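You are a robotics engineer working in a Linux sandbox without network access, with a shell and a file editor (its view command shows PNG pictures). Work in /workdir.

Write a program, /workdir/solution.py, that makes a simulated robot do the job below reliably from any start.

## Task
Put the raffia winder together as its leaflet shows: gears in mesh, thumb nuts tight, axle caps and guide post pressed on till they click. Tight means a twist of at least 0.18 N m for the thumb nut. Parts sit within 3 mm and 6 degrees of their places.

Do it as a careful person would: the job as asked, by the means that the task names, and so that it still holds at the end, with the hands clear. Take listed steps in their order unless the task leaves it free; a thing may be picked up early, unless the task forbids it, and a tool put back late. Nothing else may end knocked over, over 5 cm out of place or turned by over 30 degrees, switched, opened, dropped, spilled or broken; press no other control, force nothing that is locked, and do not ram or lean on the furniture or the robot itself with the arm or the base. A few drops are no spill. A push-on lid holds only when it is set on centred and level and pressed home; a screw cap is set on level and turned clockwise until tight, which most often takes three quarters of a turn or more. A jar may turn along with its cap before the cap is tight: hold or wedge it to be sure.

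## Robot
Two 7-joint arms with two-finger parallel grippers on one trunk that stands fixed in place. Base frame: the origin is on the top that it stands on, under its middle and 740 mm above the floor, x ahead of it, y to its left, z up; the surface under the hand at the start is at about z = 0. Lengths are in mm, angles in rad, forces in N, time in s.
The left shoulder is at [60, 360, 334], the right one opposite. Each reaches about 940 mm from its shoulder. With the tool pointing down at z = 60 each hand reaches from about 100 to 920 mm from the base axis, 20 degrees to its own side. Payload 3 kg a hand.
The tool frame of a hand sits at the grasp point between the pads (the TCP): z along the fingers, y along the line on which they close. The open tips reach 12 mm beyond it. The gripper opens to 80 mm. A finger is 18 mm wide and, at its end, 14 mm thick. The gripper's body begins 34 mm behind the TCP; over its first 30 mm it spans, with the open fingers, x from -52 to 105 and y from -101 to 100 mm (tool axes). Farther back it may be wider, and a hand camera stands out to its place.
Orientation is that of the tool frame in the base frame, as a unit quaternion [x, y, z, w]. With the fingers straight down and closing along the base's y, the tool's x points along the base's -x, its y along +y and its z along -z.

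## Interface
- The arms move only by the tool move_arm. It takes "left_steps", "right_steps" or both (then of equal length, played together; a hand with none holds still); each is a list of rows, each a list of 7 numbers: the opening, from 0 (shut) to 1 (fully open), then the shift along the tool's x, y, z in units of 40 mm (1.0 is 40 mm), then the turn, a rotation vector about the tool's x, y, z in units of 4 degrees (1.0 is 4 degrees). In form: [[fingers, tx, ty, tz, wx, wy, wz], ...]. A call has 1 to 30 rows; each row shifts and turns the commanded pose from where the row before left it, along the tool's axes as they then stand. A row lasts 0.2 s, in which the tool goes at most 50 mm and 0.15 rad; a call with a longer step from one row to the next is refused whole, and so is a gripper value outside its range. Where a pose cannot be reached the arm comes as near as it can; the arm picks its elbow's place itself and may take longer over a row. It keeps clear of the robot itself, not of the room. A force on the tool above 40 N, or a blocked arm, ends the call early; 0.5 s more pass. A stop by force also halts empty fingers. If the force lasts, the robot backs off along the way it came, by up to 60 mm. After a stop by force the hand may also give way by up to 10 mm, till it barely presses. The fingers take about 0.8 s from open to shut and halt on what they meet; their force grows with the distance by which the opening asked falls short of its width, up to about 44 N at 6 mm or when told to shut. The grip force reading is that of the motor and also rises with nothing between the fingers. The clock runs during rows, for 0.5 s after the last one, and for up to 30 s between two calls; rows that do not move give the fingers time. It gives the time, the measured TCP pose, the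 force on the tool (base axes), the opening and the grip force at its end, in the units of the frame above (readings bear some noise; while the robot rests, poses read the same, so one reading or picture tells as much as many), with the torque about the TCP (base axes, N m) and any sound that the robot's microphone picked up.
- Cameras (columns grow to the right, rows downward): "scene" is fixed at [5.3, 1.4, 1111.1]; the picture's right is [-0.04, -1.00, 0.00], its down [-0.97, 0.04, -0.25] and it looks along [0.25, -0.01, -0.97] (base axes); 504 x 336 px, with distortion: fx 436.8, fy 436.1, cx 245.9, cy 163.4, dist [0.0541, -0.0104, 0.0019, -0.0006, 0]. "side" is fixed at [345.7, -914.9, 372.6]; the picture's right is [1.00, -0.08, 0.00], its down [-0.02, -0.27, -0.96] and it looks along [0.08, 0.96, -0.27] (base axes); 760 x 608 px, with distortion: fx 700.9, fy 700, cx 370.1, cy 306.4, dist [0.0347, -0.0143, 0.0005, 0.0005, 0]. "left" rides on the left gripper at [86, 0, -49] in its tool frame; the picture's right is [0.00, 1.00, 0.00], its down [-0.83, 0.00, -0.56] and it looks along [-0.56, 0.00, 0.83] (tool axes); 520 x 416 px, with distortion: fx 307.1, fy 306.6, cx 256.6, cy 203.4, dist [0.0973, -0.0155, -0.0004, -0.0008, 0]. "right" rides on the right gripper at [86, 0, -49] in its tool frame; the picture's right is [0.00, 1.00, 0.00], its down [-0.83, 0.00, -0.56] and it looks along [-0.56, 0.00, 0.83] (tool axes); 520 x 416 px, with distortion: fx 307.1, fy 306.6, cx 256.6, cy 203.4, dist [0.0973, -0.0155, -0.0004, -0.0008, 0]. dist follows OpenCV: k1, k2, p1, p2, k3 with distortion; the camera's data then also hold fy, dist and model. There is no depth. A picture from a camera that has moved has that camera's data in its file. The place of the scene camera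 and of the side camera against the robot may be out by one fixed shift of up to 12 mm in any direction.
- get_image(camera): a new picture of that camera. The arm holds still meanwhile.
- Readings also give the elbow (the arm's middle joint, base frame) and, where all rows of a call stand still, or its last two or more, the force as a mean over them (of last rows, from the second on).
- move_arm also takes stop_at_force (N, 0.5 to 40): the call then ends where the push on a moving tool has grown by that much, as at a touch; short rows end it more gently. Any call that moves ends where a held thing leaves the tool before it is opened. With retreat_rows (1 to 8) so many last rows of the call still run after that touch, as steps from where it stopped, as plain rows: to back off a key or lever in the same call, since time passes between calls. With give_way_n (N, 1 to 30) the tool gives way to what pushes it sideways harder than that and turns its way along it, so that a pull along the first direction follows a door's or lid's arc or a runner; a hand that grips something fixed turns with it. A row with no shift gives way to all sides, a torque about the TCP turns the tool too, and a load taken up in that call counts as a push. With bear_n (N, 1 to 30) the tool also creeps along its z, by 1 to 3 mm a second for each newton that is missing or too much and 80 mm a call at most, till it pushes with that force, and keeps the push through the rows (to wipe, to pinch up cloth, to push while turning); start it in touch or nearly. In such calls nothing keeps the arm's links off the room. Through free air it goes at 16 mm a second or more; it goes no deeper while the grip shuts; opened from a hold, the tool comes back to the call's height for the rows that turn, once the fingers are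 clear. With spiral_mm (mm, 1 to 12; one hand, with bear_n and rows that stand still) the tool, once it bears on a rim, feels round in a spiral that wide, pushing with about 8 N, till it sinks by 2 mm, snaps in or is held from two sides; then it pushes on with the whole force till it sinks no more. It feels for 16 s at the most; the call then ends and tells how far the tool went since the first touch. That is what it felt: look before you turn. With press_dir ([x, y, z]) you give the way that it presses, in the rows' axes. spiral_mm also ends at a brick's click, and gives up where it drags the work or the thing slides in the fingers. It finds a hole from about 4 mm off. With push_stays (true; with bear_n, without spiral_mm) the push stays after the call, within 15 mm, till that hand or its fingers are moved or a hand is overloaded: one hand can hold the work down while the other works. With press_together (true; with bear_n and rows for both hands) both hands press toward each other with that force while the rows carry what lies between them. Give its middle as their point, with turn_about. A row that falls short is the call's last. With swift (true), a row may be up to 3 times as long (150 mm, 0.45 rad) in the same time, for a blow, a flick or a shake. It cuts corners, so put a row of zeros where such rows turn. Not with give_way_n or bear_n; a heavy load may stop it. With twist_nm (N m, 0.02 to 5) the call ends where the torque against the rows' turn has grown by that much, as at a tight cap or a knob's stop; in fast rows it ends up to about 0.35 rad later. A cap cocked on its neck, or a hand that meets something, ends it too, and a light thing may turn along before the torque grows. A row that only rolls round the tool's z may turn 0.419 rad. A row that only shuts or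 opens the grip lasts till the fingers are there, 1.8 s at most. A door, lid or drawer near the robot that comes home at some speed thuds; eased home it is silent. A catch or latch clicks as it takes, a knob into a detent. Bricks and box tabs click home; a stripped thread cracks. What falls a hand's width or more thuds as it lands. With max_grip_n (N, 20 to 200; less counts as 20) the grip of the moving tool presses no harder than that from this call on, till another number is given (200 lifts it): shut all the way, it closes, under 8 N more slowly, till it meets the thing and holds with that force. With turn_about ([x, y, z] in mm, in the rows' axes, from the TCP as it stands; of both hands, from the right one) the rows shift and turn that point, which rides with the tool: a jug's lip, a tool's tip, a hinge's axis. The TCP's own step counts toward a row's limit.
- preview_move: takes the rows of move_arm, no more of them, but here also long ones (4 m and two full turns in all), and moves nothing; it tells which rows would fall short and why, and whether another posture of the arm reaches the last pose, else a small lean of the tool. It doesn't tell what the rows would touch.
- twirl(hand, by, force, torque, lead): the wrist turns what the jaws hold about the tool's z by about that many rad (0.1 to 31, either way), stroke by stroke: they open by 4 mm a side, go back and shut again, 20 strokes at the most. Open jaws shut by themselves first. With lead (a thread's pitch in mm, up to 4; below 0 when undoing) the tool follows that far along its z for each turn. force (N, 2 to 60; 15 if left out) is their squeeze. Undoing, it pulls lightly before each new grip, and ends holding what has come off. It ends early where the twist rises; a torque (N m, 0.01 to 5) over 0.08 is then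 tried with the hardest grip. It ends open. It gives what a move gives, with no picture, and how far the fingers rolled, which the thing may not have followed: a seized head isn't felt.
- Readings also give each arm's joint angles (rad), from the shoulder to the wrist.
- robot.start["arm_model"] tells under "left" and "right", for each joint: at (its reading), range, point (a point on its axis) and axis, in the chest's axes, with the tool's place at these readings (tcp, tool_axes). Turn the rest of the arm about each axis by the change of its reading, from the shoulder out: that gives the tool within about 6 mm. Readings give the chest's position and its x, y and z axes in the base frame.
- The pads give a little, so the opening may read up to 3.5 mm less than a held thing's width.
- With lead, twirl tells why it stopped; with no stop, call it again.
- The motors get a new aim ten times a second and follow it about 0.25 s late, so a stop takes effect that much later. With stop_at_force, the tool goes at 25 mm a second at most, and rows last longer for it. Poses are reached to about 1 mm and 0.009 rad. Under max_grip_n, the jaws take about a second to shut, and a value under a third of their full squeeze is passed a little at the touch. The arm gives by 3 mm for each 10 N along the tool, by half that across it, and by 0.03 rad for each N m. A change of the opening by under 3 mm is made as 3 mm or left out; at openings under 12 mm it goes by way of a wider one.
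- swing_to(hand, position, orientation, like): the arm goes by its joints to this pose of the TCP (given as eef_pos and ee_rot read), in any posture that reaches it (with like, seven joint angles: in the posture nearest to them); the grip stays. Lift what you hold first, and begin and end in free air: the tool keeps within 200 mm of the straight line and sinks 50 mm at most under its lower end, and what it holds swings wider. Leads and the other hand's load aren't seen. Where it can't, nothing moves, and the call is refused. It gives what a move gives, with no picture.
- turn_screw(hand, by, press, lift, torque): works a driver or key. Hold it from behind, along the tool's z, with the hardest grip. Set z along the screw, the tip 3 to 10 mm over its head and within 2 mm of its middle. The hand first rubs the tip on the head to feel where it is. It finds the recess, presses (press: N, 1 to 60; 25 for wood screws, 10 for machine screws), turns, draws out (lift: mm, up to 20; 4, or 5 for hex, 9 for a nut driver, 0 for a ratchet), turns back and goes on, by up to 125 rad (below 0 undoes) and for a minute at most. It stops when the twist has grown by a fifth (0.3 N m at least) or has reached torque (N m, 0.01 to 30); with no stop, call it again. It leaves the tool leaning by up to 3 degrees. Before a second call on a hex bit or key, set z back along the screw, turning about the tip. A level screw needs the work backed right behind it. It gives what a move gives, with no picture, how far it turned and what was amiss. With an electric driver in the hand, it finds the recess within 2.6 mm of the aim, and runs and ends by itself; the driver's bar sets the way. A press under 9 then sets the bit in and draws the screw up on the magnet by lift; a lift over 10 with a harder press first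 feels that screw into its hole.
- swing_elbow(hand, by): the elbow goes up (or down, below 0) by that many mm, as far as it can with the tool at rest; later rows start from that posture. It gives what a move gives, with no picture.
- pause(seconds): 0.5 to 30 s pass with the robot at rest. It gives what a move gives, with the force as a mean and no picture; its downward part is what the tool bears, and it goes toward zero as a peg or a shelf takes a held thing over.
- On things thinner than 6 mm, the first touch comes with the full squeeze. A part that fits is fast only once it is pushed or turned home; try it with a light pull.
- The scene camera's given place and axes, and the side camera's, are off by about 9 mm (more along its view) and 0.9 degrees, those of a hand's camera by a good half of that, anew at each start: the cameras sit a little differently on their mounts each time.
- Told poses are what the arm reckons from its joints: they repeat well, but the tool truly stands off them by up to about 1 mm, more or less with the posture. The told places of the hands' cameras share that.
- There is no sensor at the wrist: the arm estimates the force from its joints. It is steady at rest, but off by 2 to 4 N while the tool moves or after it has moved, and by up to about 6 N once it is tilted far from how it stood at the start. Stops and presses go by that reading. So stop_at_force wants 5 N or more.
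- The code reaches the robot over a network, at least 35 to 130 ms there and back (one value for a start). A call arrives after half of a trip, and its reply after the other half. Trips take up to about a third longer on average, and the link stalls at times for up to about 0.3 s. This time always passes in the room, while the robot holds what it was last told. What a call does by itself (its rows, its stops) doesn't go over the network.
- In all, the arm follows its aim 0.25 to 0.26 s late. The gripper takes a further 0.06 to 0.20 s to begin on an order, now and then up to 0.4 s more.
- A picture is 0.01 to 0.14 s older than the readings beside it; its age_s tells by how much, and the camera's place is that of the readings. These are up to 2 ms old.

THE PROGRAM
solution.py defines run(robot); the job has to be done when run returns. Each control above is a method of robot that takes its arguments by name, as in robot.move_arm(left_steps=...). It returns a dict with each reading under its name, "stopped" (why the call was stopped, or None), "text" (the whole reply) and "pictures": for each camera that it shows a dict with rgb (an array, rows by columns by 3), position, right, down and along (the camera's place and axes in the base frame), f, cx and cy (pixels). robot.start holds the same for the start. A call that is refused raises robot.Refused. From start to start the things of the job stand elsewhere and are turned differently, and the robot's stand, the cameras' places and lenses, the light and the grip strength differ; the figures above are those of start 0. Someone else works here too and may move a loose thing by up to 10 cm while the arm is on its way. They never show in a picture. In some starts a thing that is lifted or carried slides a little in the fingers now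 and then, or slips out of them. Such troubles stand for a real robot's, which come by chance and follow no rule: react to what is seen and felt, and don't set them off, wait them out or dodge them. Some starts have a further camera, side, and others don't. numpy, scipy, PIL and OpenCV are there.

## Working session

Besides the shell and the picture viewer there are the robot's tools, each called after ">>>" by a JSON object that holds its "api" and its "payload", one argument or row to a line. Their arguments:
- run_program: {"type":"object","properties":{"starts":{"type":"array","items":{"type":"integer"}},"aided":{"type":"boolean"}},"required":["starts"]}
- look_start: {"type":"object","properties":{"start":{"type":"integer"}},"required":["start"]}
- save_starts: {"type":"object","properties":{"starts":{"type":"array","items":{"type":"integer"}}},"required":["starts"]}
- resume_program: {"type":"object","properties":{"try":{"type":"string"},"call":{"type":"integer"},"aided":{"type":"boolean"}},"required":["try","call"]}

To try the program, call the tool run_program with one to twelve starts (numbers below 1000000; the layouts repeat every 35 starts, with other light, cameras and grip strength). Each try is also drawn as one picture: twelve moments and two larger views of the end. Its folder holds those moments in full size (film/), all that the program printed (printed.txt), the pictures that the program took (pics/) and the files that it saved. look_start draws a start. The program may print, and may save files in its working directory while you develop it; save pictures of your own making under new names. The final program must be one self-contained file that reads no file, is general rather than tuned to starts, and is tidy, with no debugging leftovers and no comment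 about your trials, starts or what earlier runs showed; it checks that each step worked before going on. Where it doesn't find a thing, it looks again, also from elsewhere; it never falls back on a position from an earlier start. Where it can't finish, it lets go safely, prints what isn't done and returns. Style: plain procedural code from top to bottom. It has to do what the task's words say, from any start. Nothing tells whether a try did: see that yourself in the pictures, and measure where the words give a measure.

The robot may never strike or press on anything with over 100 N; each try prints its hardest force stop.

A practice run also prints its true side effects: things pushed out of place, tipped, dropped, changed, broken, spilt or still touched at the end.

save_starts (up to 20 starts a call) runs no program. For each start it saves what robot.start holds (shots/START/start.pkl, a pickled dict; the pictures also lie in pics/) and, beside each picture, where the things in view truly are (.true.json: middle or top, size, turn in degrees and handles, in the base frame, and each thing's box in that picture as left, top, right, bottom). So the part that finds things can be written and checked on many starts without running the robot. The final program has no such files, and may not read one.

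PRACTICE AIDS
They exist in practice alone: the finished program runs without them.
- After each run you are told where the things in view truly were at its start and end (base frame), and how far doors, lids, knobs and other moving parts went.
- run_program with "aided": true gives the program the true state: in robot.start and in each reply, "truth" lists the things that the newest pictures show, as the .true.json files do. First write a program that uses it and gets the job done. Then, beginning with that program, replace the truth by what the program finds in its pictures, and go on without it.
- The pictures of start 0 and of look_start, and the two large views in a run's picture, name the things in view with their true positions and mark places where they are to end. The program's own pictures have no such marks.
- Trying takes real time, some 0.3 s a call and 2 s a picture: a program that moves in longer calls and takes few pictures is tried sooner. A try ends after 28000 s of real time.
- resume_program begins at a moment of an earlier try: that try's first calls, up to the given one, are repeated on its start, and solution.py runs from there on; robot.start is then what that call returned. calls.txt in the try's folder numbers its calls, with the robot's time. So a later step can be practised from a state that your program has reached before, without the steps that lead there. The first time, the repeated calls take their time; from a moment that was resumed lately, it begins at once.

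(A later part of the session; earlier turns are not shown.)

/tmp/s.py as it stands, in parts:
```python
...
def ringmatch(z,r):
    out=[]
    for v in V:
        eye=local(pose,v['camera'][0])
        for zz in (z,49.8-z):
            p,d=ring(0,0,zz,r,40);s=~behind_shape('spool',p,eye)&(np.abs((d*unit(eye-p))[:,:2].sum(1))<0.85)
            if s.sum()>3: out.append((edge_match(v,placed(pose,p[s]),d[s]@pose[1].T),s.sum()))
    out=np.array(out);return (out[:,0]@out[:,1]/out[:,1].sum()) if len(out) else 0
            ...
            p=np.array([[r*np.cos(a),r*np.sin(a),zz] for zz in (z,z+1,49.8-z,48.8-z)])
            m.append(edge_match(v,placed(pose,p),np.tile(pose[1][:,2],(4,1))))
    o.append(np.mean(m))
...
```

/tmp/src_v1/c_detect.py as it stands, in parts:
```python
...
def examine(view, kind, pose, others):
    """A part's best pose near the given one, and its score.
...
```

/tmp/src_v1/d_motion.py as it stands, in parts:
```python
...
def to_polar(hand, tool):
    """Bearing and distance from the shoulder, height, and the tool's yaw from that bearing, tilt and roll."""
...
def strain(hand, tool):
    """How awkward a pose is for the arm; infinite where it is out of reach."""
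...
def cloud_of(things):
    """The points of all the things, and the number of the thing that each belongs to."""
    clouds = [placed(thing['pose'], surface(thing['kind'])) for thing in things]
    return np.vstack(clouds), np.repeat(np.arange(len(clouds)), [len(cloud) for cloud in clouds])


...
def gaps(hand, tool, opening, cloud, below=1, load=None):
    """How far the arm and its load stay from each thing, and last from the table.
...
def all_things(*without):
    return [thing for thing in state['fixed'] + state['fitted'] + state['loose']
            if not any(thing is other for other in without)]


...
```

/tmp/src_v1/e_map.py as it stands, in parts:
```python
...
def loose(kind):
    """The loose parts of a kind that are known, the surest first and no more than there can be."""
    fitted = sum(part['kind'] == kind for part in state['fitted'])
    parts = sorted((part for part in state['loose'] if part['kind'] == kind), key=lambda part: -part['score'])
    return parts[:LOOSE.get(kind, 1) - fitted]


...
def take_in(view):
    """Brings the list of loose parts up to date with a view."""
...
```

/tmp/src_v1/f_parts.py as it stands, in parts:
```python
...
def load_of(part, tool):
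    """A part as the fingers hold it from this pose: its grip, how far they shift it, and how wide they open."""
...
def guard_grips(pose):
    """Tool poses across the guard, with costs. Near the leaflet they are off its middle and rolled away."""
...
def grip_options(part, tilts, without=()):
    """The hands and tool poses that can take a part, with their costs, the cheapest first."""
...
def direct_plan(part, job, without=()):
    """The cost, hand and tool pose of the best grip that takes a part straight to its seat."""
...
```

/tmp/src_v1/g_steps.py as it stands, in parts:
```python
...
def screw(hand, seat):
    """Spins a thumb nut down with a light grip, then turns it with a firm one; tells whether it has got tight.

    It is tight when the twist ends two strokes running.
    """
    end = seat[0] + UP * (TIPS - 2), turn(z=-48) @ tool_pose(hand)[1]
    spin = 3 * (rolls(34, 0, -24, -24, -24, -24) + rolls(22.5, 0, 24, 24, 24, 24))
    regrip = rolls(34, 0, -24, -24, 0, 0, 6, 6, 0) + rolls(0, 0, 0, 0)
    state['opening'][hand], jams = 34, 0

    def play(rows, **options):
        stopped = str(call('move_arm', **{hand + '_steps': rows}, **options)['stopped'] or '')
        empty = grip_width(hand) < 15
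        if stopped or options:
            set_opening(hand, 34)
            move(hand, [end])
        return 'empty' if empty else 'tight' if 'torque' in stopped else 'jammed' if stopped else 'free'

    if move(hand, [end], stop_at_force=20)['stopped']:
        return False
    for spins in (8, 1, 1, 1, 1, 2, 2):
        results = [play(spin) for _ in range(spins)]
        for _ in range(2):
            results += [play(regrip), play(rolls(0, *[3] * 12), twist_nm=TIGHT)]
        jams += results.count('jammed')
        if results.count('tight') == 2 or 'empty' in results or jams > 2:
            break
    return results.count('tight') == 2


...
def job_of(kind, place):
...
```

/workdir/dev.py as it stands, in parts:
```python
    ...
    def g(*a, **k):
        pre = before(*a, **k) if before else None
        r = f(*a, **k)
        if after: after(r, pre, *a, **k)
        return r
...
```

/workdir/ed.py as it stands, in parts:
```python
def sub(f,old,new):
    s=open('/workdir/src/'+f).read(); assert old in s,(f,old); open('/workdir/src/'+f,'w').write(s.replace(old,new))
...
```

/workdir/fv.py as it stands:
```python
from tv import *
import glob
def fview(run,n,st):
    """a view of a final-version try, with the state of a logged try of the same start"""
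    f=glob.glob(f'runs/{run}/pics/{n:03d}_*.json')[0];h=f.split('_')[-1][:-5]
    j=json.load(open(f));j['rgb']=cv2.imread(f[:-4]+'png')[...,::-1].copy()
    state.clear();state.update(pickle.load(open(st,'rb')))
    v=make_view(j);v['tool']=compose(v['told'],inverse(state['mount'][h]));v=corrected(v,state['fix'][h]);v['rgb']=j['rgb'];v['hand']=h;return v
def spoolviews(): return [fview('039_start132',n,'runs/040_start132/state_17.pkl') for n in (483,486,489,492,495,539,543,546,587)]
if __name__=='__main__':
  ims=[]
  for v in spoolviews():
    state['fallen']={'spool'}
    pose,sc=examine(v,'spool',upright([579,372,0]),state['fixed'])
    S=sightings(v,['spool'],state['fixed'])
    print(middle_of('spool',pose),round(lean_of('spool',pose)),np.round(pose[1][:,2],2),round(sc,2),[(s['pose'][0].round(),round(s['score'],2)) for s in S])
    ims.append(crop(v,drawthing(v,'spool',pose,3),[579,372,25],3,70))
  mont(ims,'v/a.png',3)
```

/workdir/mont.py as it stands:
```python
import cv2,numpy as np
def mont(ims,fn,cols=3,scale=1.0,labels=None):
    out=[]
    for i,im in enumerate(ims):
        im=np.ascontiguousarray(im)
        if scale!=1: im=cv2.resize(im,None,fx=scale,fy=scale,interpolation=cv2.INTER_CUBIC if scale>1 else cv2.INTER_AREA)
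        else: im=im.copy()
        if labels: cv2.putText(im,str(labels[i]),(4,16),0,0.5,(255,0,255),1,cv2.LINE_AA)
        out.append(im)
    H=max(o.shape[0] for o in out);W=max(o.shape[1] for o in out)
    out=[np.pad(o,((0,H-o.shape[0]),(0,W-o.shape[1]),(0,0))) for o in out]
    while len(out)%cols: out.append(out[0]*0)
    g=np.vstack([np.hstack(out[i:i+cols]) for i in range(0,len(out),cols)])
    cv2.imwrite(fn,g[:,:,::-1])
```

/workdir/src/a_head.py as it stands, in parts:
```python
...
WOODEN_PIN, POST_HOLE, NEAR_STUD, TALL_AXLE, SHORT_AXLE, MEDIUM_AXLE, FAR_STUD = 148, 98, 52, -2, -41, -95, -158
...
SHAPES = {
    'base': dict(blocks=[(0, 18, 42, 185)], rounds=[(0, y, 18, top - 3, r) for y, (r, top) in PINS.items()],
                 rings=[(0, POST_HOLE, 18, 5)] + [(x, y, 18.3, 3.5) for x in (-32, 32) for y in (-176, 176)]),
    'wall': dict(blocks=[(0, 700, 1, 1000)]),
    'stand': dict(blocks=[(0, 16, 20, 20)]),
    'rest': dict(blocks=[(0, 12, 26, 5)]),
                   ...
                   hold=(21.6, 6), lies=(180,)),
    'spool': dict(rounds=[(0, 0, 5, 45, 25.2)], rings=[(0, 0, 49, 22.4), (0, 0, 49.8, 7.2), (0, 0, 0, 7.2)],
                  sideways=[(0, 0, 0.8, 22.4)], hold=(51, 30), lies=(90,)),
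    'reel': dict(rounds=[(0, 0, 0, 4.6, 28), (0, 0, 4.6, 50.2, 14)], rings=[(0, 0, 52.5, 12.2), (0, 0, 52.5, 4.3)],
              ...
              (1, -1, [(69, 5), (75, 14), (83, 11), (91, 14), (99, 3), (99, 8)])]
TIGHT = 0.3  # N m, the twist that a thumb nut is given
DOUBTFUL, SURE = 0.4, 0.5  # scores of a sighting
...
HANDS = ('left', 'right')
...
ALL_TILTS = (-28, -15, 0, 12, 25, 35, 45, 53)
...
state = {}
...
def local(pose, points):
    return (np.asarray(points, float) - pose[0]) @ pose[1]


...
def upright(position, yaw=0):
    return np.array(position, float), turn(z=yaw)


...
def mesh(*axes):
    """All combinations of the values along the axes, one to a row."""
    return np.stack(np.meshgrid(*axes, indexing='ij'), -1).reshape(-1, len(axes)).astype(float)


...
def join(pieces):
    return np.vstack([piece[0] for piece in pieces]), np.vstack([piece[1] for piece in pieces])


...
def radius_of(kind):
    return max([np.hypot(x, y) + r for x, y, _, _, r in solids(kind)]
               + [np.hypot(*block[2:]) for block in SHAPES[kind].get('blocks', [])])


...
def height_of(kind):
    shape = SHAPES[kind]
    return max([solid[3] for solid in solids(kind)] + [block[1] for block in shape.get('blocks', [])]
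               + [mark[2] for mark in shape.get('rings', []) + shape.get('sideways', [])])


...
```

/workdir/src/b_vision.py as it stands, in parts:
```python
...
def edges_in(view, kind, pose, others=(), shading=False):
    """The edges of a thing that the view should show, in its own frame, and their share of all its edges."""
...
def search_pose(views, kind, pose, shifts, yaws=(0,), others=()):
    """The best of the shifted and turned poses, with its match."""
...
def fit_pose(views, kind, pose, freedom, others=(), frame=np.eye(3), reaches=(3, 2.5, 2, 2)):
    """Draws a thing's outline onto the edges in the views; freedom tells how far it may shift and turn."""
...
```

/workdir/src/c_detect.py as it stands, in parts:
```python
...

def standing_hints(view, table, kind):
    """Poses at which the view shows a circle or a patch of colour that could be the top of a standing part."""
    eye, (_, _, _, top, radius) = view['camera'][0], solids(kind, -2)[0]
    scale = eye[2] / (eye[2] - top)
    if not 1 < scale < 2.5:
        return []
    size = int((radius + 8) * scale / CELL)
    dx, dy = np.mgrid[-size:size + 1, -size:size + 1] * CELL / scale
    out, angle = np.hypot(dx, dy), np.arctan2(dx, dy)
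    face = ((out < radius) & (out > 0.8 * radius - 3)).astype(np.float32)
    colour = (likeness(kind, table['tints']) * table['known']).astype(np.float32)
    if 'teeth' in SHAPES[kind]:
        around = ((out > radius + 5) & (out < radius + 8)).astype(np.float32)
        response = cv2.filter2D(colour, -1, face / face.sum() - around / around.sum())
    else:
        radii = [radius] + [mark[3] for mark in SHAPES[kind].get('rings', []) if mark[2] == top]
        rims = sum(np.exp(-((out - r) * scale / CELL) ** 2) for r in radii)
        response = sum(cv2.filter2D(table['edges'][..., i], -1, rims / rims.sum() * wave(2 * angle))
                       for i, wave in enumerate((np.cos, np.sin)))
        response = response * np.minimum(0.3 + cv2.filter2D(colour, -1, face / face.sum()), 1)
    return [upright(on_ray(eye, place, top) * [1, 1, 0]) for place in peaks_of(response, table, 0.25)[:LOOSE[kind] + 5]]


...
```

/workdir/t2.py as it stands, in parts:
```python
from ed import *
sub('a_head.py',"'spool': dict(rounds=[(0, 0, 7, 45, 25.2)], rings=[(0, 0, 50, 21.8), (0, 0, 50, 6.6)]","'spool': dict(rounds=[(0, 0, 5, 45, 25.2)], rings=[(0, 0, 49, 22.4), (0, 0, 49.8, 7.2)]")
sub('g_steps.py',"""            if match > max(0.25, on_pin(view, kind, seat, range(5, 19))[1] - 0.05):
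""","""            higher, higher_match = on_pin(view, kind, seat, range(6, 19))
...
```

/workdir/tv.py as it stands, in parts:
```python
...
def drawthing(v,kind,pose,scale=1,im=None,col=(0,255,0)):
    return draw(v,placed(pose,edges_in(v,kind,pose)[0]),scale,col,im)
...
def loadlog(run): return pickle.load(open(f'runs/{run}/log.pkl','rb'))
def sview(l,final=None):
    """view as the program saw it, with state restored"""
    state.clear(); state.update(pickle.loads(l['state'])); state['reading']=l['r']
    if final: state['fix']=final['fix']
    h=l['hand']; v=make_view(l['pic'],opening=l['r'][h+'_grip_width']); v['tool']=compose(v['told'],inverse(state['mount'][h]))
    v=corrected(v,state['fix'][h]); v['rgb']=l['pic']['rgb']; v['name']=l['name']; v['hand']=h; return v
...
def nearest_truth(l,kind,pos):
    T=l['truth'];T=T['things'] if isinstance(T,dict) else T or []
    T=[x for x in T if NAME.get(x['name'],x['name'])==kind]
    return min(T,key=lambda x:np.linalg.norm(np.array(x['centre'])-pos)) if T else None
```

```bash
cd /workdir; export OMP_NUM_THREADS=1 OPENBLAS_NUM_THREADS=1 PYTHONPATH=.:$PYTHONPATH; sed -i 's/edge_match(v,placed(pose,p\[s\]),d\[s\]@pose\[1\].T)/edge_match(v,placed(pose,p[s])[None],d[s]@pose[1].T)[0]/; s/edge_match(v,placed(pose,p),/edge_match(v,placed(pose,p)[None],/' /tmp/s.py; python /tmp/s.py
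```

```text
[578.97 371.9   24.7 ] [ 0.57  0.82 -0.  ] 0.5328235085171394
    [6, 7, 8, 9, 20, 21, 22, 23, 24, 25, 25.5, 26]
-1 [0.51 0.51 0.5  0.48 0.58 0.54 0.49 0.45 0.42 0.39 0.38 0.37]
0 [0.6  0.6  0.58 0.55 0.67 0.67 0.65 0.6  0.54 0.47 0.44 0.41]
0.5 [0.68 0.66 0.63 0.6  0.67 0.7  0.68 0.64 0.56 0.48 0.44 0.4 ]
1 [0.71 0.7  0.68 0.63 0.64 0.67 0.67 0.63 0.56 0.48 0.44 0.4 ]
2 [0.73 0.69 0.65 0.6  0.5  0.52 0.55 0.56 0.55 0.52 0.49 0.47]
3 [0.66 0.63 0.6  0.56 0.4  0.4  0.43 0.49 0.52 0.53 0.53 0.52]
4 [0.57 0.57 0.58 0.57 0.41 0.4  0.41 0.41 0.46 0.48 0.49 0.49]
5 [0.57 0.55 0.53 0.51 0.38 0.37 0.37 0.37 0.35 0.37 0.39 0.4 ]
6 [0.   0.   0.   0.   0.   0.   0.   0.   0.   0.22 0.24 0.25]
7 [0.   0.   0.   0.   0.   0.   0.   0.   0.   0.19 0.2  0.21]
8 [0.   0.   0.   0.   0.   0.   0.   0.   0.   0.2  0.21 0.22]
side 24 [0.22 0.23 0.29 0.29 0.31 0.39]
side 24.5 [0.25 0.34 0.4  0.41 0.41 0.5 ]
side 25 [0.29 0.46 0.52 0.53 0.51 0.62]
side 25.5 [0.3  0.55 0.59 0.62 0.61 0.7 ]
side 26 [0.28 0.58 0.62 0.66 0.68 0.75]
```

```bash
cd /workdir; export OMP_NUM_THREADS=1 OPENBLAS_NUM_THREADS=1 PYTHONPATH=.:$PYTHONPATH; cat > /tmp/s.py <<'EOF'
from fv import *
import glob
V=spoolviews()[2:];F=state['fixed']
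S=[]
for run in ['037_start48','037_start49','037_start50','037_start51','037_start52','040_start132']:
    for l in loadlog(run):
        t=nearest_truth(l,'spool',np.zeros(3))
        if t and t['centre'][2]<27 and t['tilt']==0 and len(S)<200:
            v=sview(l)
            if not np.any(state['fix'][l['hand']]): continue
            p=upright([*t['centre'][:2],0])
            if edges_in(v,'spool',p)[2]>0.95 and np.linalg.norm(v['camera'][0]-p[0])<400: S.append((v,p))
print(len(S))
for rounds,rings,side in [([(0,0,5,45,25.2)],[(0,0,49,22.4),(0,0,49.8,7.2),(0,0,0,7.2)],[(0,0,0.8,22.4)]),
   ([(0,0,3,46.8,25.8)],[(0,0,49,22.4),(0,0,49.8,7.2),(0,0,0,7.2)],[(0,0,0.8,22.4)]),
   ([(0,0,3,46.8,25.5)],[(0,0,49.2,22),(0,0,49.2,7),(0,0,0.6,7)],[(0,0,0.6,22)]),
   ([(0,0,4,45.8,25.6)],[(0,0,49.2,22),(0,0,49.2,7),(0,0,0.6,7)],[(0,0,0.6,22)])]:
    SHAPES['spool'].update(rounds=rounds,rings=rings,sideways=side);radius_of.cache_clear();height_of.cache_clear()
    state['fallen']=set()
    R=[examine(v,'spool',p,[]) for v,p in S]
    e=np.array([r[0][0]-p[0] for r,(v,p) in zip(R,S)])
    print('standing',np.percentile([r[1] for r in R],[5,25,50]),e.std(0))
    state['fallen']={'spool'}
    R=[examine(v,'spool',upright([579,372,0]),F) for v in V]
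    print('  lying',np.round([r[1] for r in R],2),[round(np.degrees(np.arctan2(*r[0][1][1::-1,2]))%180) for r in R])
EOF
python /tmp/s.py
```

```text
7
standing [0.67 0.7  0.7 ] [0.34 0.58 0.06]
  lying [0.49 0.47 0.43 0.49 0.53 0.46 0.51] [51, 51, 50, 49, 57, 58, 59]
standing [0.61 0.66 0.68] [0.43 0.56 0.09]
  lying [0.53 0.52 0.48 0.51 0.56 0.46 0.55] [51, 52, 140, 58, 57, 61, 58]
standing [0.63 0.67 0.69] [0.32 0.28 0.06]
  lying [0.54 0.54 0.53 0.55 0.56 0.55 0.58] [51, 58, 57, 58, 57, 57, 58]
standing [0.67 0.72 0.72] [0.27 0.43 0.05]
  lying [0.53 0.57 0.52 0.51 0.57 0.53 0.56] [51, 57, 57, 53, 57, 57, 58]
```

```bash
cd /workdir; cat > solution.py <<'EOF'
import numpy as np
def rolls(opening, *angles):
    return [[opening / 80, 0, 0, 0, 0, 0, angle / 4] for angle in angles]
def run(robot):
    s=robot.start
    h='right' if abs(s['right_eef_pos'][0]-335)<5 else 'left'
    print(h,s[h+'_eef_pos'],s[h+'_joint angles'],s[h+'_grip_width'])
    def go(tag,rows,**k):
        r=robot.move_arm(**{h+'_steps':rows},**k)
        print(tag,'Mz',r[h+'_moment'][2],'w',r[h+'_grip_width'],'g',r[h+'_grasp_force'],'q7',r[h+'_joint angles'][6],'z',r[h+'_eef_pos'][2],(r['stopped'] or '')[:45]);return r
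    q0=s[h+'_joint angles'][6]
    regrip = rolls(34, 0, -24, -24, 0, 0, 6, 6, 0) + rolls(0, 0, 0, 0)
    def back():
        r=go('open',rolls(34,0));d=np.degrees(q0-r[h+'_joint angles'][6]);go('back',rolls(34,*[d/4]*4))
    for i in range(3):
        go('regrip',regrip);go('twist',rolls(0,*[3]*12),twist_nm=0.3);back()
    go('regrip',regrip)
    for i in range(10): go('step',rolls(0,2))
    back()
    for t in (0.25,0.25,0.22,0.22):
        go('regrip',regrip);go('twist %s'%t,rolls(0,*[3]*12),twist_nm=t);back()
EOF
```

```text
(no output)
```

>>> {"api": "resume_program", "payload": {
  "try": "039_start126",
  "call": 345
}}

```text
start 126: the program ran to its end; ended at 977 s after 41 calls; force stops 0; side effects: none; picture: runs/041_start126/film.png
truly, at the start (base frame, mm): brass bush middle [355.0, 216.0, 5.0], turned 28.0 degrees; brass bush middle [218.0, -313.0, 5.0], turned 96.0 degrees; brass bush middle [233.0, -58.0, 5.0], turned -12.0 degrees; large gear middle [103.0, -214.0, 20.0], turned -65.0 degrees; small gear middle [242.0, -112.0, 20.0], turned -18.0 degrees; middle gear middle [206.0, -498.0, 9.0], turned -65.0 degrees; pillar middle [226.0, 252.0, 14.0], turned -47.0 degrees; pillar middle [96.0, 67.0, 14.0], turned 19.0 degrees; gear guard middle [450.0, -85.0, 15.0], turned -90.0 degrees; hand wheel middle [475.0, -376.0, 20.0], turned 28.0 degrees; reel middle [289.0, 164.0, 27.0], turned 20.0 degrees; card core middle [282.0, 364.0, 24.0], turned 48.0 degrees; top flange middle [393.0, 325.0, 9.0], turned -155.0 degrees; small raffia spool middle [437.0, 169.0, 25.0], turned 132.0 degrees; thumb nut middle [292.0, -305.0, 7.0], turned -78.0 degrees; thumb nut middle [250.0, -412.0, 7.0], turned -62.0 degrees
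truly, at the end (base frame, mm): brass bush middle [335.0, -87.0, 23.0], turned -34.0 degrees; brass bush middle [335.0, -180.0, 23.0], turned 109.0 degrees; brass bush middle [335.0, -126.0, 23.0], turned 52.0 degrees; large gear middle [335.0, -180.0, 48.0], turned -83.0 degrees; small gear middle [335.0, -87.0, 48.0], turned 102.0 degrees; middle gear middle [335.0, -126.0, 37.0], turned 37.0 degrees; pillar middle [335.0, -243.0, 32.0], turned -52.0 degrees; pillar middle [335.0, -33.0, 32.0], turned -71.0 degrees; gear guard middle [336.0, -137.0, 49.0], turned -90.0 degrees; hand wheel middle [475.0, -376.0, 20.0], turned 28.0 degrees; reel middle [289.0, 164.0, 27.0], turned 20.0 degrees; card core middle [282.0, 364.0, 24.0], turned 48.0 degrees; top flange middle [393.0, 325.0, 9.0], turned -155.0 degrees; small raffia spool middle [437.0, 169.0, 25.0], turned 132.0 degrees; thumb nut middle [335.0, -243.0, 59.0], turned -53.0 degrees; thumb nut middle [335.0, -33.0, 59.0], turned 38.0 degrees
right [335.0, -33.1, 69.4] [0.316, 0.271, 0.471, 2.618, -0.403, 0.291, 0.688] 24.8
regrip Mz 0.01 w 25.1 g 20.5 q7 0.157 z 69.4 
twist Mz 0.05 w 24.8 g 19.8 q7 0.293 z 69.3 stopped in row 5 (right hand): the torque gre
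open Mz 0.12 w 33.7 g 0.0 q7 0.297 z 68.1 
back Mz 0.08 w 33.7 g 0.1 q7 0.637 z 68.4 
regrip Mz -0.03 w 25.4 g 20.2 q7 0.082 z 68.2 
twist Mz 0.13 w 25.1 g 19.4 q7 0.616 z 68.1 
open Mz 0.06 w 34.1 g 0.0 q7 0.618 z 68.0 
back Mz 0.03 w 34.1 g 0.0 q7 0.682 z 67.9 
regrip Mz 0.04 w 25.2 g 19.0 q7 0.15 z 68.0 
twist Mz 0.08 w 24.8 g 19.7 q7 0.688 z 67.8 
open Mz 0.14 w 33.8 g 0.0 q7 0.686 z 68.0 
back Mz 0.14 w 33.8 g 0.1 q7 0.686 z 68.2 
regrip Mz -0.07 w 25.2 g 19.5 q7 0.14 z 68.1 
step Mz 0.1 w 25.1 g 20.1 q7 0.166 z 68.1 
step Mz 0.02 w 25.0 g 20.0 q7 0.202 z 68.1 
step Mz 0.01 w 24.8 g 20.2 q7 0.237 z 68.1 
step Mz 0.15 w 24.8 g 20.1 q7 0.253 z 68.1 
step Mz 0.25 w 24.8 g 19.9 q7 0.283 z 68.1 
step Mz 0.42 w 24.8 g 19.8 q7 0.312 z 68.1 
step Mz 0.3 w 25.0 g 19.5 q7 0.349 z 68.1 
step Mz 0.36 w 25.0 g 19.6 q7 0.379 z 68.1 
step Mz 0.34 w 25.1 g 20.1 q7 0.415 z 68.1 
step Mz 0.31 w 25.2 g 19.7 q7 0.438 z 68.1 
open Mz 0.18 w 34.2 g 0.0 q7 0.44 z 68.1 
back Mz 0.03 w 34.2 g 0.1 q7 0.663 z 67.8 
regrip Mz 0.19 w 25.4 g 20.0 q7 0.126 z 68.3 
twist 0.25 Mz 0.06 w 25.0 g 20.0 q7 0.665 z 68.2 
open Mz 0.07 w 34.1 g 0.0 q7 0.665 z 68.1 
back Mz -0.01 w 34.1 g 0.0 q7 0.689 z 68.0 
regrip Mz -0.04 w 25.2 g 20.1 q7 0.14 z 68.2 
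twist 0.25 Mz -0.1 w 24.8 g 19.7 q7 0.302 z 68.1 stopped in row 5 (right hand): the torque gre
open Mz 0.07 w 33.7 g 0.0 q7 0.293 z 68.1 
back Mz 0.04 w 33.7 g 0.0 q7 0.639 z 68.6 
regrip Mz 0.12 w 25.4 g 20.2 q7 0.082 z 68.2 
twist 0.22 Mz -0.04 w 24.8 g 20.0 q7 0.323 z 68.2 stopped in row 7 (right hand): the torque gre
open Mz 0.04 w 33.7 g 0.1 q7 0.323 z 68.2 
back Mz 0.15 w 33.7 g 0.0 q7 0.639 z 68.0 
regrip Mz 0.12 w 25.4 g 20.1 q7 0.084 z 67.9 
twist 0.22 Mz -0.06 w 24.8 g 19.9 q7 0.309 z 67.8 stopped in row 7 (right hand): the torque gre
open Mz 0.02 w 33.8 g 0.1 q7 0.309 z 67.8 
back Mz 0.03 w 33.8 g 0.1 q7 0.646 z 67.6
```

```bash
cd /workdir; export OMP_NUM_THREADS=1 OPENBLAS_NUM_THREADS=1 PYTHONPATH=.:$PYTHONPATH; cat > /tmp/s.py <<'EOF'
from tv import *
import glob,re
for d in sorted(glob.glob('runs/03[67]_*')+glob.glob('runs/040_*')):
    run=d[5:];o=[]
    for l in loadlog(run):
        st=pickle.loads(l['state']);ld=st['load'][l['hand']]
        if ld and ld['kind'] in('nut','small gear','core'): o.append((ld['kind'][0],l['hand'][0],l['r'][l['hand']+'_grasp_force']))
    t=open(d+'/dev.txt').read()
    n=[re.findall(r'\[(\d+)\].*?row (\d+).*torque grew',s) for s in t.split('=====') if ' nut t' in s[:12]]
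    b=[re.findall(r'\[(\d+)\] lowered True',s)[-1:] for s in t.split('=====') if ' nut t' in s[:12]]
    print(run,' '.join(f'{a}{b}{c:.0f}' for a,b,c in o),[[f'{int(a)-int(bb[0])}:{r}' for a,r in x] for x,bb in zip(n,b)])
EOF
python /tmp/s.py
```

```text
036_start36 sr44 sr44 nr44 nl44 nr44 cl21 [['12:2', '16:3'], ['12:5', '16:4']]
036_start37 sr38 nr38 nr38 nr38 cl19 [['12:7', '16:3'], ['12:3', '16:11']]
036_start38 sl45 sr44 nr45 nr45 nr45 cr16 [['12:3', '16:4'], ['12:2', '16:2']]
036_start40 sl36 nr36 nr36 nr36 nr36 cr21 [['12:3', '16:2'], ['12:2', '16:3']]
036_start41 sl40 nl40 nr40 cl17 [['12:2', '16:2'], ['12:2', '16:3']]
036_start42 sl44 nr44 nl44 nr44 nr45 cl21 [['12:8', '16:2'], ['12:5', '16:5']]
036_start43 sl38 nl38 nr38 nr38 cl19 [['12:3', '16:6'], ['16:4', '21:3', '25:5']]
036_start44 sr37 sr37 nr37 nr37 cl18 [['12:2', '16:7'], ['12:3', '16:3']]
036_start45 sl23 nr22 nl23 nr23 nr23 cl18 [['12:3', '21:4', '25:4'], ['12:2', '21:3', '25:7']]
036_start47 sl25 nl25 nr25 nr26 cl18 cl19 [['12:4', '16:4'], ['25:9', '30:9', '34:10']]
036_start55 sr40 sr40 nr40 nr40 cl20 [['12:3', '16:2'], ['12:3', '16:3']]
036_start68 sr31 nr30 nr31 nr31 nr31 cl18 cl18 [['12:9', '16:2'], ['12:6', '16:6']]
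037_start48 sl37 nl37 nr37 nr37 nr38 cl18 [['12:3', '16:3'], ['16:3', '21:5', '25:5']]
037_start49 sr37 nr37 nr37 nr37 cl17 [['12:4', '16:4'], ['12:3', '16:3']]
037_start50 sr26 sr26 nr26 nr26 nr26 cr18 [['16:2', '21:12', '25:2'], ['16:3', '21:3', '30:3', '34:12']]
037_start51 sl40 nl40 nr40 nr40 cl17 [['12:3', '16:3'], ['12:2', '16:3']]
037_start52 sr25 sr25 nr25 nl25 nr25 cr18 [['12:3', '16:3'], ['12:10', '16:11']]
037_start53 sr26 nl26 nr26 nr26 cl17 [['12:8', '16:8'], ['12:4', '25:4', '30:6', '34:6']]
037_start54 sr31 nr31 nr31 cl18 [['12:4', '16:5'], ['12:8', '16:8']]
037_start57 sr39 nl39 nl39 nr39 cr17 [['12:3', '16:4'], ['12:5', '16:3']]
037_start58 sl27 nr27 nr27 nr27 nr27 cr18 [['12:8', '16:8'], ['12:6', '16:7']]
037_start59 cl20 sl35 nr35 nr35 cl19 [['12:12', '16:2'], ['12:11', '16:2']]
037_start60 sl43 nr43 nr43 nr43 cl21 [['12:3', '16:3'], ['12:7', '16:8']]
037_start63 sr26 nr26 nr26 cl17 [['12:6', '16:7'], ['12:9', '16:11']]
040_start126 sr20 nl20 nr20 nr20 cl20 [['12:5', '21:5', '25:5'], ['12:8', '16:7']]
040_start132 sr23 nr23 nr23 cl17 cl18 [['12:3', '16:6'], ['12:8', '16:8']]
040_start137 sr27 []
```

```bash
cd /workdir; cat > solution.py <<'EOF'
import numpy as np,re
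def rolls(opening, *angles):
    return [[opening / 80, 0, 0, 0, 0, 0, angle / 4] for angle in angles]
def run(robot):
    s=robot.start;h='right'
    def go(rows,**k): return robot.move_arm(**{h+'_steps':rows},**k)
    q0=s[h+'_joint angles'][6]
    def back():
        r=go(rolls(34,0));d=np.degrees(q0-r[h+'_joint angles'][6]);go(rolls(34,*[d/4]*4))
    for w in (34,0):
      for t in (0.18,0.21,0.24):
        o=[]
        for i in range(12):
            go(rolls(34, 0, -24, -24, 0, 0, 6, 6, 0) + rolls(w, 0, 0, 0));r=go(rolls(w,*[3]*12),twist_nm=t)
            o.append(int(re.search(r'row (\d+)',r['stopped'])[1]) if r['stopped'] else 0);back()
        print(w,t,o)
    for k in range(3):
        go(rolls(34, 0, -24, -24, 0, 0, 6, 6, 0) + rolls(0, 0, 0, 0))
        print([go(rolls(0,1.5))[h+'_moment'][2] for i in range(24)]);back()
    go(rolls(34, 0, -24, -24, 0, 0, 6, 6, 0))
    print([go(rolls(34,1.5))[h+'_moment'][2] for i in range(24)]);back()
EOF
```

```text
(no output)
```

>>> {"api": "resume_program", "payload": {
  "try": "039_start126",
  "call": 345
}}

```text
start 126: the program ran to its end; ended at 1550 s after 396 calls; force stops 0; side effects: none; picture: runs/042_start126/film.png
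truly, at the start (base frame, mm): brass bush middle [355.0, 216.0, 5.0], turned 28.0 degrees; brass bush middle [218.0, -313.0, 5.0], turned 96.0 degrees; brass bush middle [233.0, -58.0, 5.0], turned -12.0 degrees; large gear middle [103.0, -214.0, 20.0], turned -65.0 degrees; small gear middle [242.0, -112.0, 20.0], turned -18.0 degrees; middle gear middle [206.0, -498.0, 9.0], turned -65.0 degrees; pillar middle [226.0, 252.0, 14.0], turned -47.0 degrees; pillar middle [96.0, 67.0, 14.0], turned 19.0 degrees; gear guard middle [450.0, -85.0, 15.0], turned -90.0 degrees; hand wheel middle [475.0, -376.0, 20.0], turned 28.0 degrees; reel middle [289.0, 164.0, 27.0], turned 20.0 degrees; card core middle [282.0, 364.0, 24.0], turned 48.0 degrees; top flange middle [393.0, 325.0, 9.0], turned -155.0 degrees; small raffia spool middle [437.0, 169.0, 25.0], turned 132.0 degrees; thumb nut middle [292.0, -305.0, 7.0], turned -78.0 degrees; thumb nut middle [250.0, -412.0, 7.0], turned -62.0 degrees
truly, at the end (base frame, mm): brass bush middle [335.0, -87.0, 23.0], turned -34.0 degrees; large gear middle [335.0, -180.0, 48.0], turned -83.0 degrees; small gear middle [335.0, -87.0, 48.0], turned 102.0 degrees; middle gear middle [335.0, -126.0, 37.0], turned 37.0 degrees; pillar middle [335.0, -33.0, 32.0], turned -71.0 degrees; gear guard middle [336.0, -137.0, 49.0], turned -90.0 degrees; reel middle [289.0, 164.0, 27.0], turned 20.0 degrees; card core middle [282.0, 364.0, 24.0], turned 48.0 degrees; top flange middle [393.0, 325.0, 9.0], turned -155.0 degrees; small raffia spool middle [437.0, 169.0, 25.0], turned 132.0 degrees; thumb nut middle [335.0, -243.0, 59.0], turned -53.0 degrees; thumb nut middle [335.0, -33.0, 59.0], turned 33.0 degrees; axle cap middle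 [220.0, -189.0, 10.0], turned -17.0 degrees; guide post middle [435.0, 105.0, 51.0], turned -90.0 degrees; leaflet middle [609.0, -85.0, 133.0], turned -90.0 degrees; clamp bar middle [315.0, 601.0, 5.0], turned -90.0 degrees
34 0.18 [0, 0, 0, 0, 0, 0, 0, 11, 0, 0, 0, 0]
34 0.21 [0, 8, 0, 0, 0, 0, 0, 0, 0, 6, 0, 0]
34 0.24 [0, 0, 0, 0, 12, 0, 0, 0, 0, 0, 0, 0]
0 0.18 [3, 5, 4, 4, 4, 3, 3, 3, 4, 4, 4, 3]
0 0.21 [3, 4, 4, 4, 3, 3, 3, 3, 3, 3, 3, 3]
0 0.24 [3, 3, 3, 3, 3, 3, 3, 3, 3, 3, 3, 3]
[0.14, 0.19, 0.22, 0.2, 0.3, 0.25, 0.26, 0.23, 0.27, 0.23, 0.3, 0.31, 0.34, 0.24, 0.24, 0.35, 0.34, 0.27, 0.31, 0.36, 0.44, 0.16, 0.2, 0.22]
[0.29, 0.21, 0.3, 0.35, 0.3, 0.33, 0.2, 0.25, 0.25, 0.23, 0.27, 0.36, 0.27, 0.28, 0.22, 0.34, 0.23, 0.31, 0.45, 0.52, 0.5, 0.15, 0.17, 0.09]
[0.1, 0.12, 0.24, 0.32, 0.3, 0.24, 0.26, 0.31, 0.36, 0.32, 0.34, 0.28, 0.33, 0.27, 0.28, 0.34, 0.35, 0.41, 0.39, 0.34, 0.44, 0.51, 0.11, 0.12]
[0.01, 0.05, 0.02, 0.05, 0.03, 0.04, 0.1, 0.11, 0.08, 0.04, 0.04, 0.08, 0.1, 0.08, 0.09, 0.13, 0.12, 0.18, 0.17, 0.19, 0.07, 0.04, 0.1, 0.39]
```

```bash
cd /workdir; export OMP_NUM_THREADS=1 OPENBLAS_NUM_THREADS=1 PYTHONPATH=.:$PYTHONPATH; cat > /tmp/e1.py <<'EOF'
from ed import *
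sub('a_head.py', '''    'spool': dict(rounds=[(0, 0, 5, 45, 25.2)], rings=[(0, 0, 49, 22.4), (0, 0, 49.8, 7.2), (0, 0, 0, 7.2)],
                  sideways=[(0, 0, 0.8, 22.4)], hold''', '''    'spool': dict(rounds=[(0, 0, 3.5, 46.3, 25.5)], rings=[(0, 0, 49.2, 22), (0, 0, 49.8, 7), (0, 0, 0, 7)],
                  sideways=[(0, 0, 0.6, 22)], hold''')
sub('a_head.py','TIGHT = 0.3 ','TIGHT = 0.24 ')
sub('g_steps.py','rolls(0, *[3] * 12)','rolls(0, *[3] * 8)')
sub('g_steps.py','for spins in (8, 1, 1, 1, 1, 2, 2):','for spins in (8, 1, 1, 1, 1, 1, 1, 2, 2):')
EOF
python /tmp/e1.py; cat > /tmp/s.py <<'EOF'
from tv import *
L=loadlog('040_start137')
ims=[]
for l in L:
    n=int(l['name'].split()[0])
    if n in (233,275,282):
        v=sview(l);ims.append(v['rgb'])
L2=[l for l in L if int(l['name'].split()[0]) in (233,275,282)]
for l in L2[:2]:
    v=sview(l);g=loose('guard')[0];K=state['kit']['right']
    take_in(v)
    pose,_=search_pose([v],'guard',g['pose'],mesh(range(-16,17),range(-4,5),[0]),range(-2,3));g['pose'],m=fit_pose([v],'guard',pose,np.array([2,2,.2,0,0,1]))
    print('guard',local(K,g['pose'][0]),m,[(p['kind'],local(K,p['pose'][0]).round()) for p in state['loose'] if np.linalg.norm(p['pose'][0]-g['pose'][0])<150])
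    print([ (t['kind'],local(K,t['pose'][0]).round()) for t in state['fixed'] if t['kind']=='leaflet'])
    things=all_things();cloud=cloud_of(things)
    rows=[]
    for tool,cost in guard_grips(g['pose']):
        ld=load_of(g,tool);G=gaps('right',tool,ld['opening'],cloud)
        lo=local(g['pose'],tool[0])
        rows.append((G.min(),(things+[dict(kind='table')])[G.argmin()]['kind'],lo.round(),round(to_polar('right',tool)[5]),round(cost,1),min(strain(h,tool) for h in HANDS)<9))
    rows.sort(key=lambda r:-r[0]);print(len(rows))
    for r in rows[:8]: print(r)
    import collections;print(collections.Counter(r[1] for r in rows))
    job=job_of('guard',TALL_AXLE);print('direct',direct_plan(g,job)[0])
    for o in state['loose']:
        if o is not g and np.linalg.norm(o['pose'][0]-g['pose'][0])<110: print(o['kind'],len(grip_options(o,ALL_TILTS)),len(grip_options(g,ALL_TILTS,[o])))
mont(ims,'v/a.png',3)
EOF
python /tmp/s.py
```

```text
guard [92.05 -1.98 11.79] 0.872003390686133 [('guard', array([92., -2., 12.])), ('cap', array([ 66., -43.,  -0.])), ('cap', array([57.,  0., -0.]))]
[('leaflet', array([158.,  27.,   0.]))]
644
(np.float64(1.111202726179), 'rest', array([-14., 100.,  11.]), -4, np.float64(4.8), np.True_)
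(np.float64(0.0), 'base', array([  0., -42.,   7.]), 0, np.float64(1.1), np.True_)
(np.float64(0.0), 'base', array([  0., -42.,   7.]), 0, np.float64(1.1), np.True_)
(np.float64(0.0), 'base', array([  0., -35.,   7.]), 0, np.float64(0.8), np.True_)
(np.float64(0.0), 'base', array([  0., -35.,   7.]), 0, np.float64(0.8), np.True_)
(np.float64(0.0), 'base', array([  0., -28.,   7.]), 0, np.float64(0.5), np.True_)
(np.float64(0.0), 'base', array([  0., -28.,   7.]), 0, np.float64(0.5), np.True_)
(np.float64(0.0), 'base', array([  0., -21.,   7.]), 0, np.float64(0.3), np.True_)
Counter({'base': 612, 'leaflet': 30, 'rest': 1, 'post': 1})
direct inf
cap 0 1
cap 0 1
guard [90.77 -0.91 12.13] 0.8572149287975978 [('guard', array([91., -1., 12.])), ('cap', array([ 66., -43.,  -0.])), ('cap', array([57.,  0., -0.]))]
[('leaflet', array([158.,  27.,   0.]))]
648
(np.float64(1.150988193809539), 'leaflet', array([-0., 14., 13.]), 0, np.float64(6.1), np.True_)
(np.float64(1.150988193809539), 'leaflet', array([-0., 14., 13.]), 0, np.float64(6.1), np.True_)
(np.float64(1.1509881938095248), 'leaflet', array([-0., 21., 12.]), 0, np.float64(4.4), np.True_)
(np.float64(1.1509881938095248), 'leaflet', array([-0., 21., 12.]), 0, np.float64(4.4), np.True_)
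(np.float64(1.1509881938094964), 'leaflet', array([ 0., 14., 12.]), 0, np.float64(4.3), np.True_)
(np.float64(1.1509881938094964), 'leaflet', array([ 0., 14., 12.]), 0, np.float64(4.3), np.True_)
(np.float64(1.1509881938094821), 'leaflet', array([ 0., 21., 13.]), 0, np.float64(6.3), np.True_)
(np.float64(1.1509881938094821), 'leaflet', array([ 0., 21., 13.]), 0, np.float64(6.3), np.True_)
Counter({'base': 608, 'leaflet': 40})
direct 38.96861539102355
cap 0 8
cap 0 8
```

View /workdir/v/a.png

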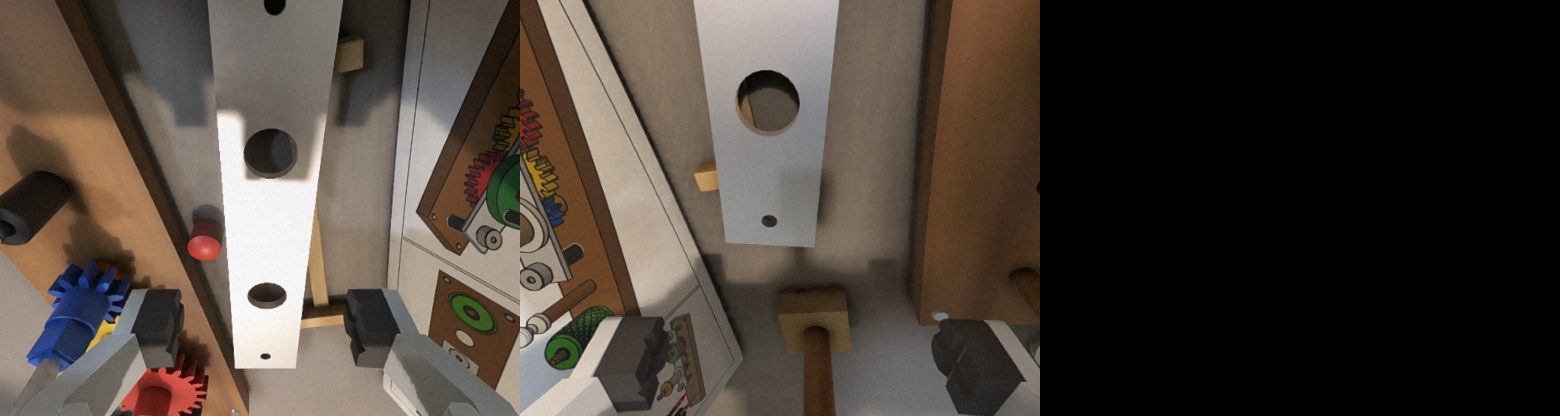

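```bash
cd /workdir; export OMP_NUM_THREADS=1 OPENBLAS_NUM_THREADS=1 PYTHONPATH=.:$PYTHONPATH; cat > /tmp/s.py <<'EOF'
from tv import *
L=loadlog('040_start137')
last=None
for l in L:
    t=nearest_truth(l,'guard',np.zeros(3))
    if t and (t['centre'],t['yaw'])!=last: print(l['name'],t['centre'],t['yaw']);last=t['centre'],t['yaw']
ims=[]
for l in L:
    n=int(l['name'].split()[0])
    if 225<=n<=242:
        v=sview(l);g=loose('guard')[0];print(n,g['pose'][0],v['tool'][0],v['camera'][0],[(p['kind'],p['pose'][0].round(),round(p['score'],2)) for p in state['loose'] if p['kind']=='cap'])
        im=drawthing(v,'guard',g['pose'],2)
        for p in state['fixed']:
            if p['kind'] in('rest','tie'): drawthing(v,p['kind'],p['pose'],2,im,(0,0,255))
        ims.append(im)
mont(ims,'v/a.png',2,0.75)
EOF
python /tmp/s.py
```

```text
5  [500.0, -35.0, 15.0] -90.0
248 guard [465.0, -38.0, 12.0] -82.0
263 guard [476.0, -36.0, 15.0] -101.0
225 [499.56 -34.31  12.  ] [ 385.62 -189.81   92.65] [ 356.33 -256.69  153.38] [('cap', array([223.,  44.,  -1.]), np.float64(0.86)), ('cap', array([451., -77.,  -0.]), np.float64(0.82))]
229 [499.56 -34.31  12.  ] [481.42  65.92  81.3 ] [483.01 -17.79 126.1 ] [('cap', array([223.,  44.,  -1.]), np.float64(0.86)), ('cap', array([451., -77.,  -0.]), np.float64(0.82))]
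```

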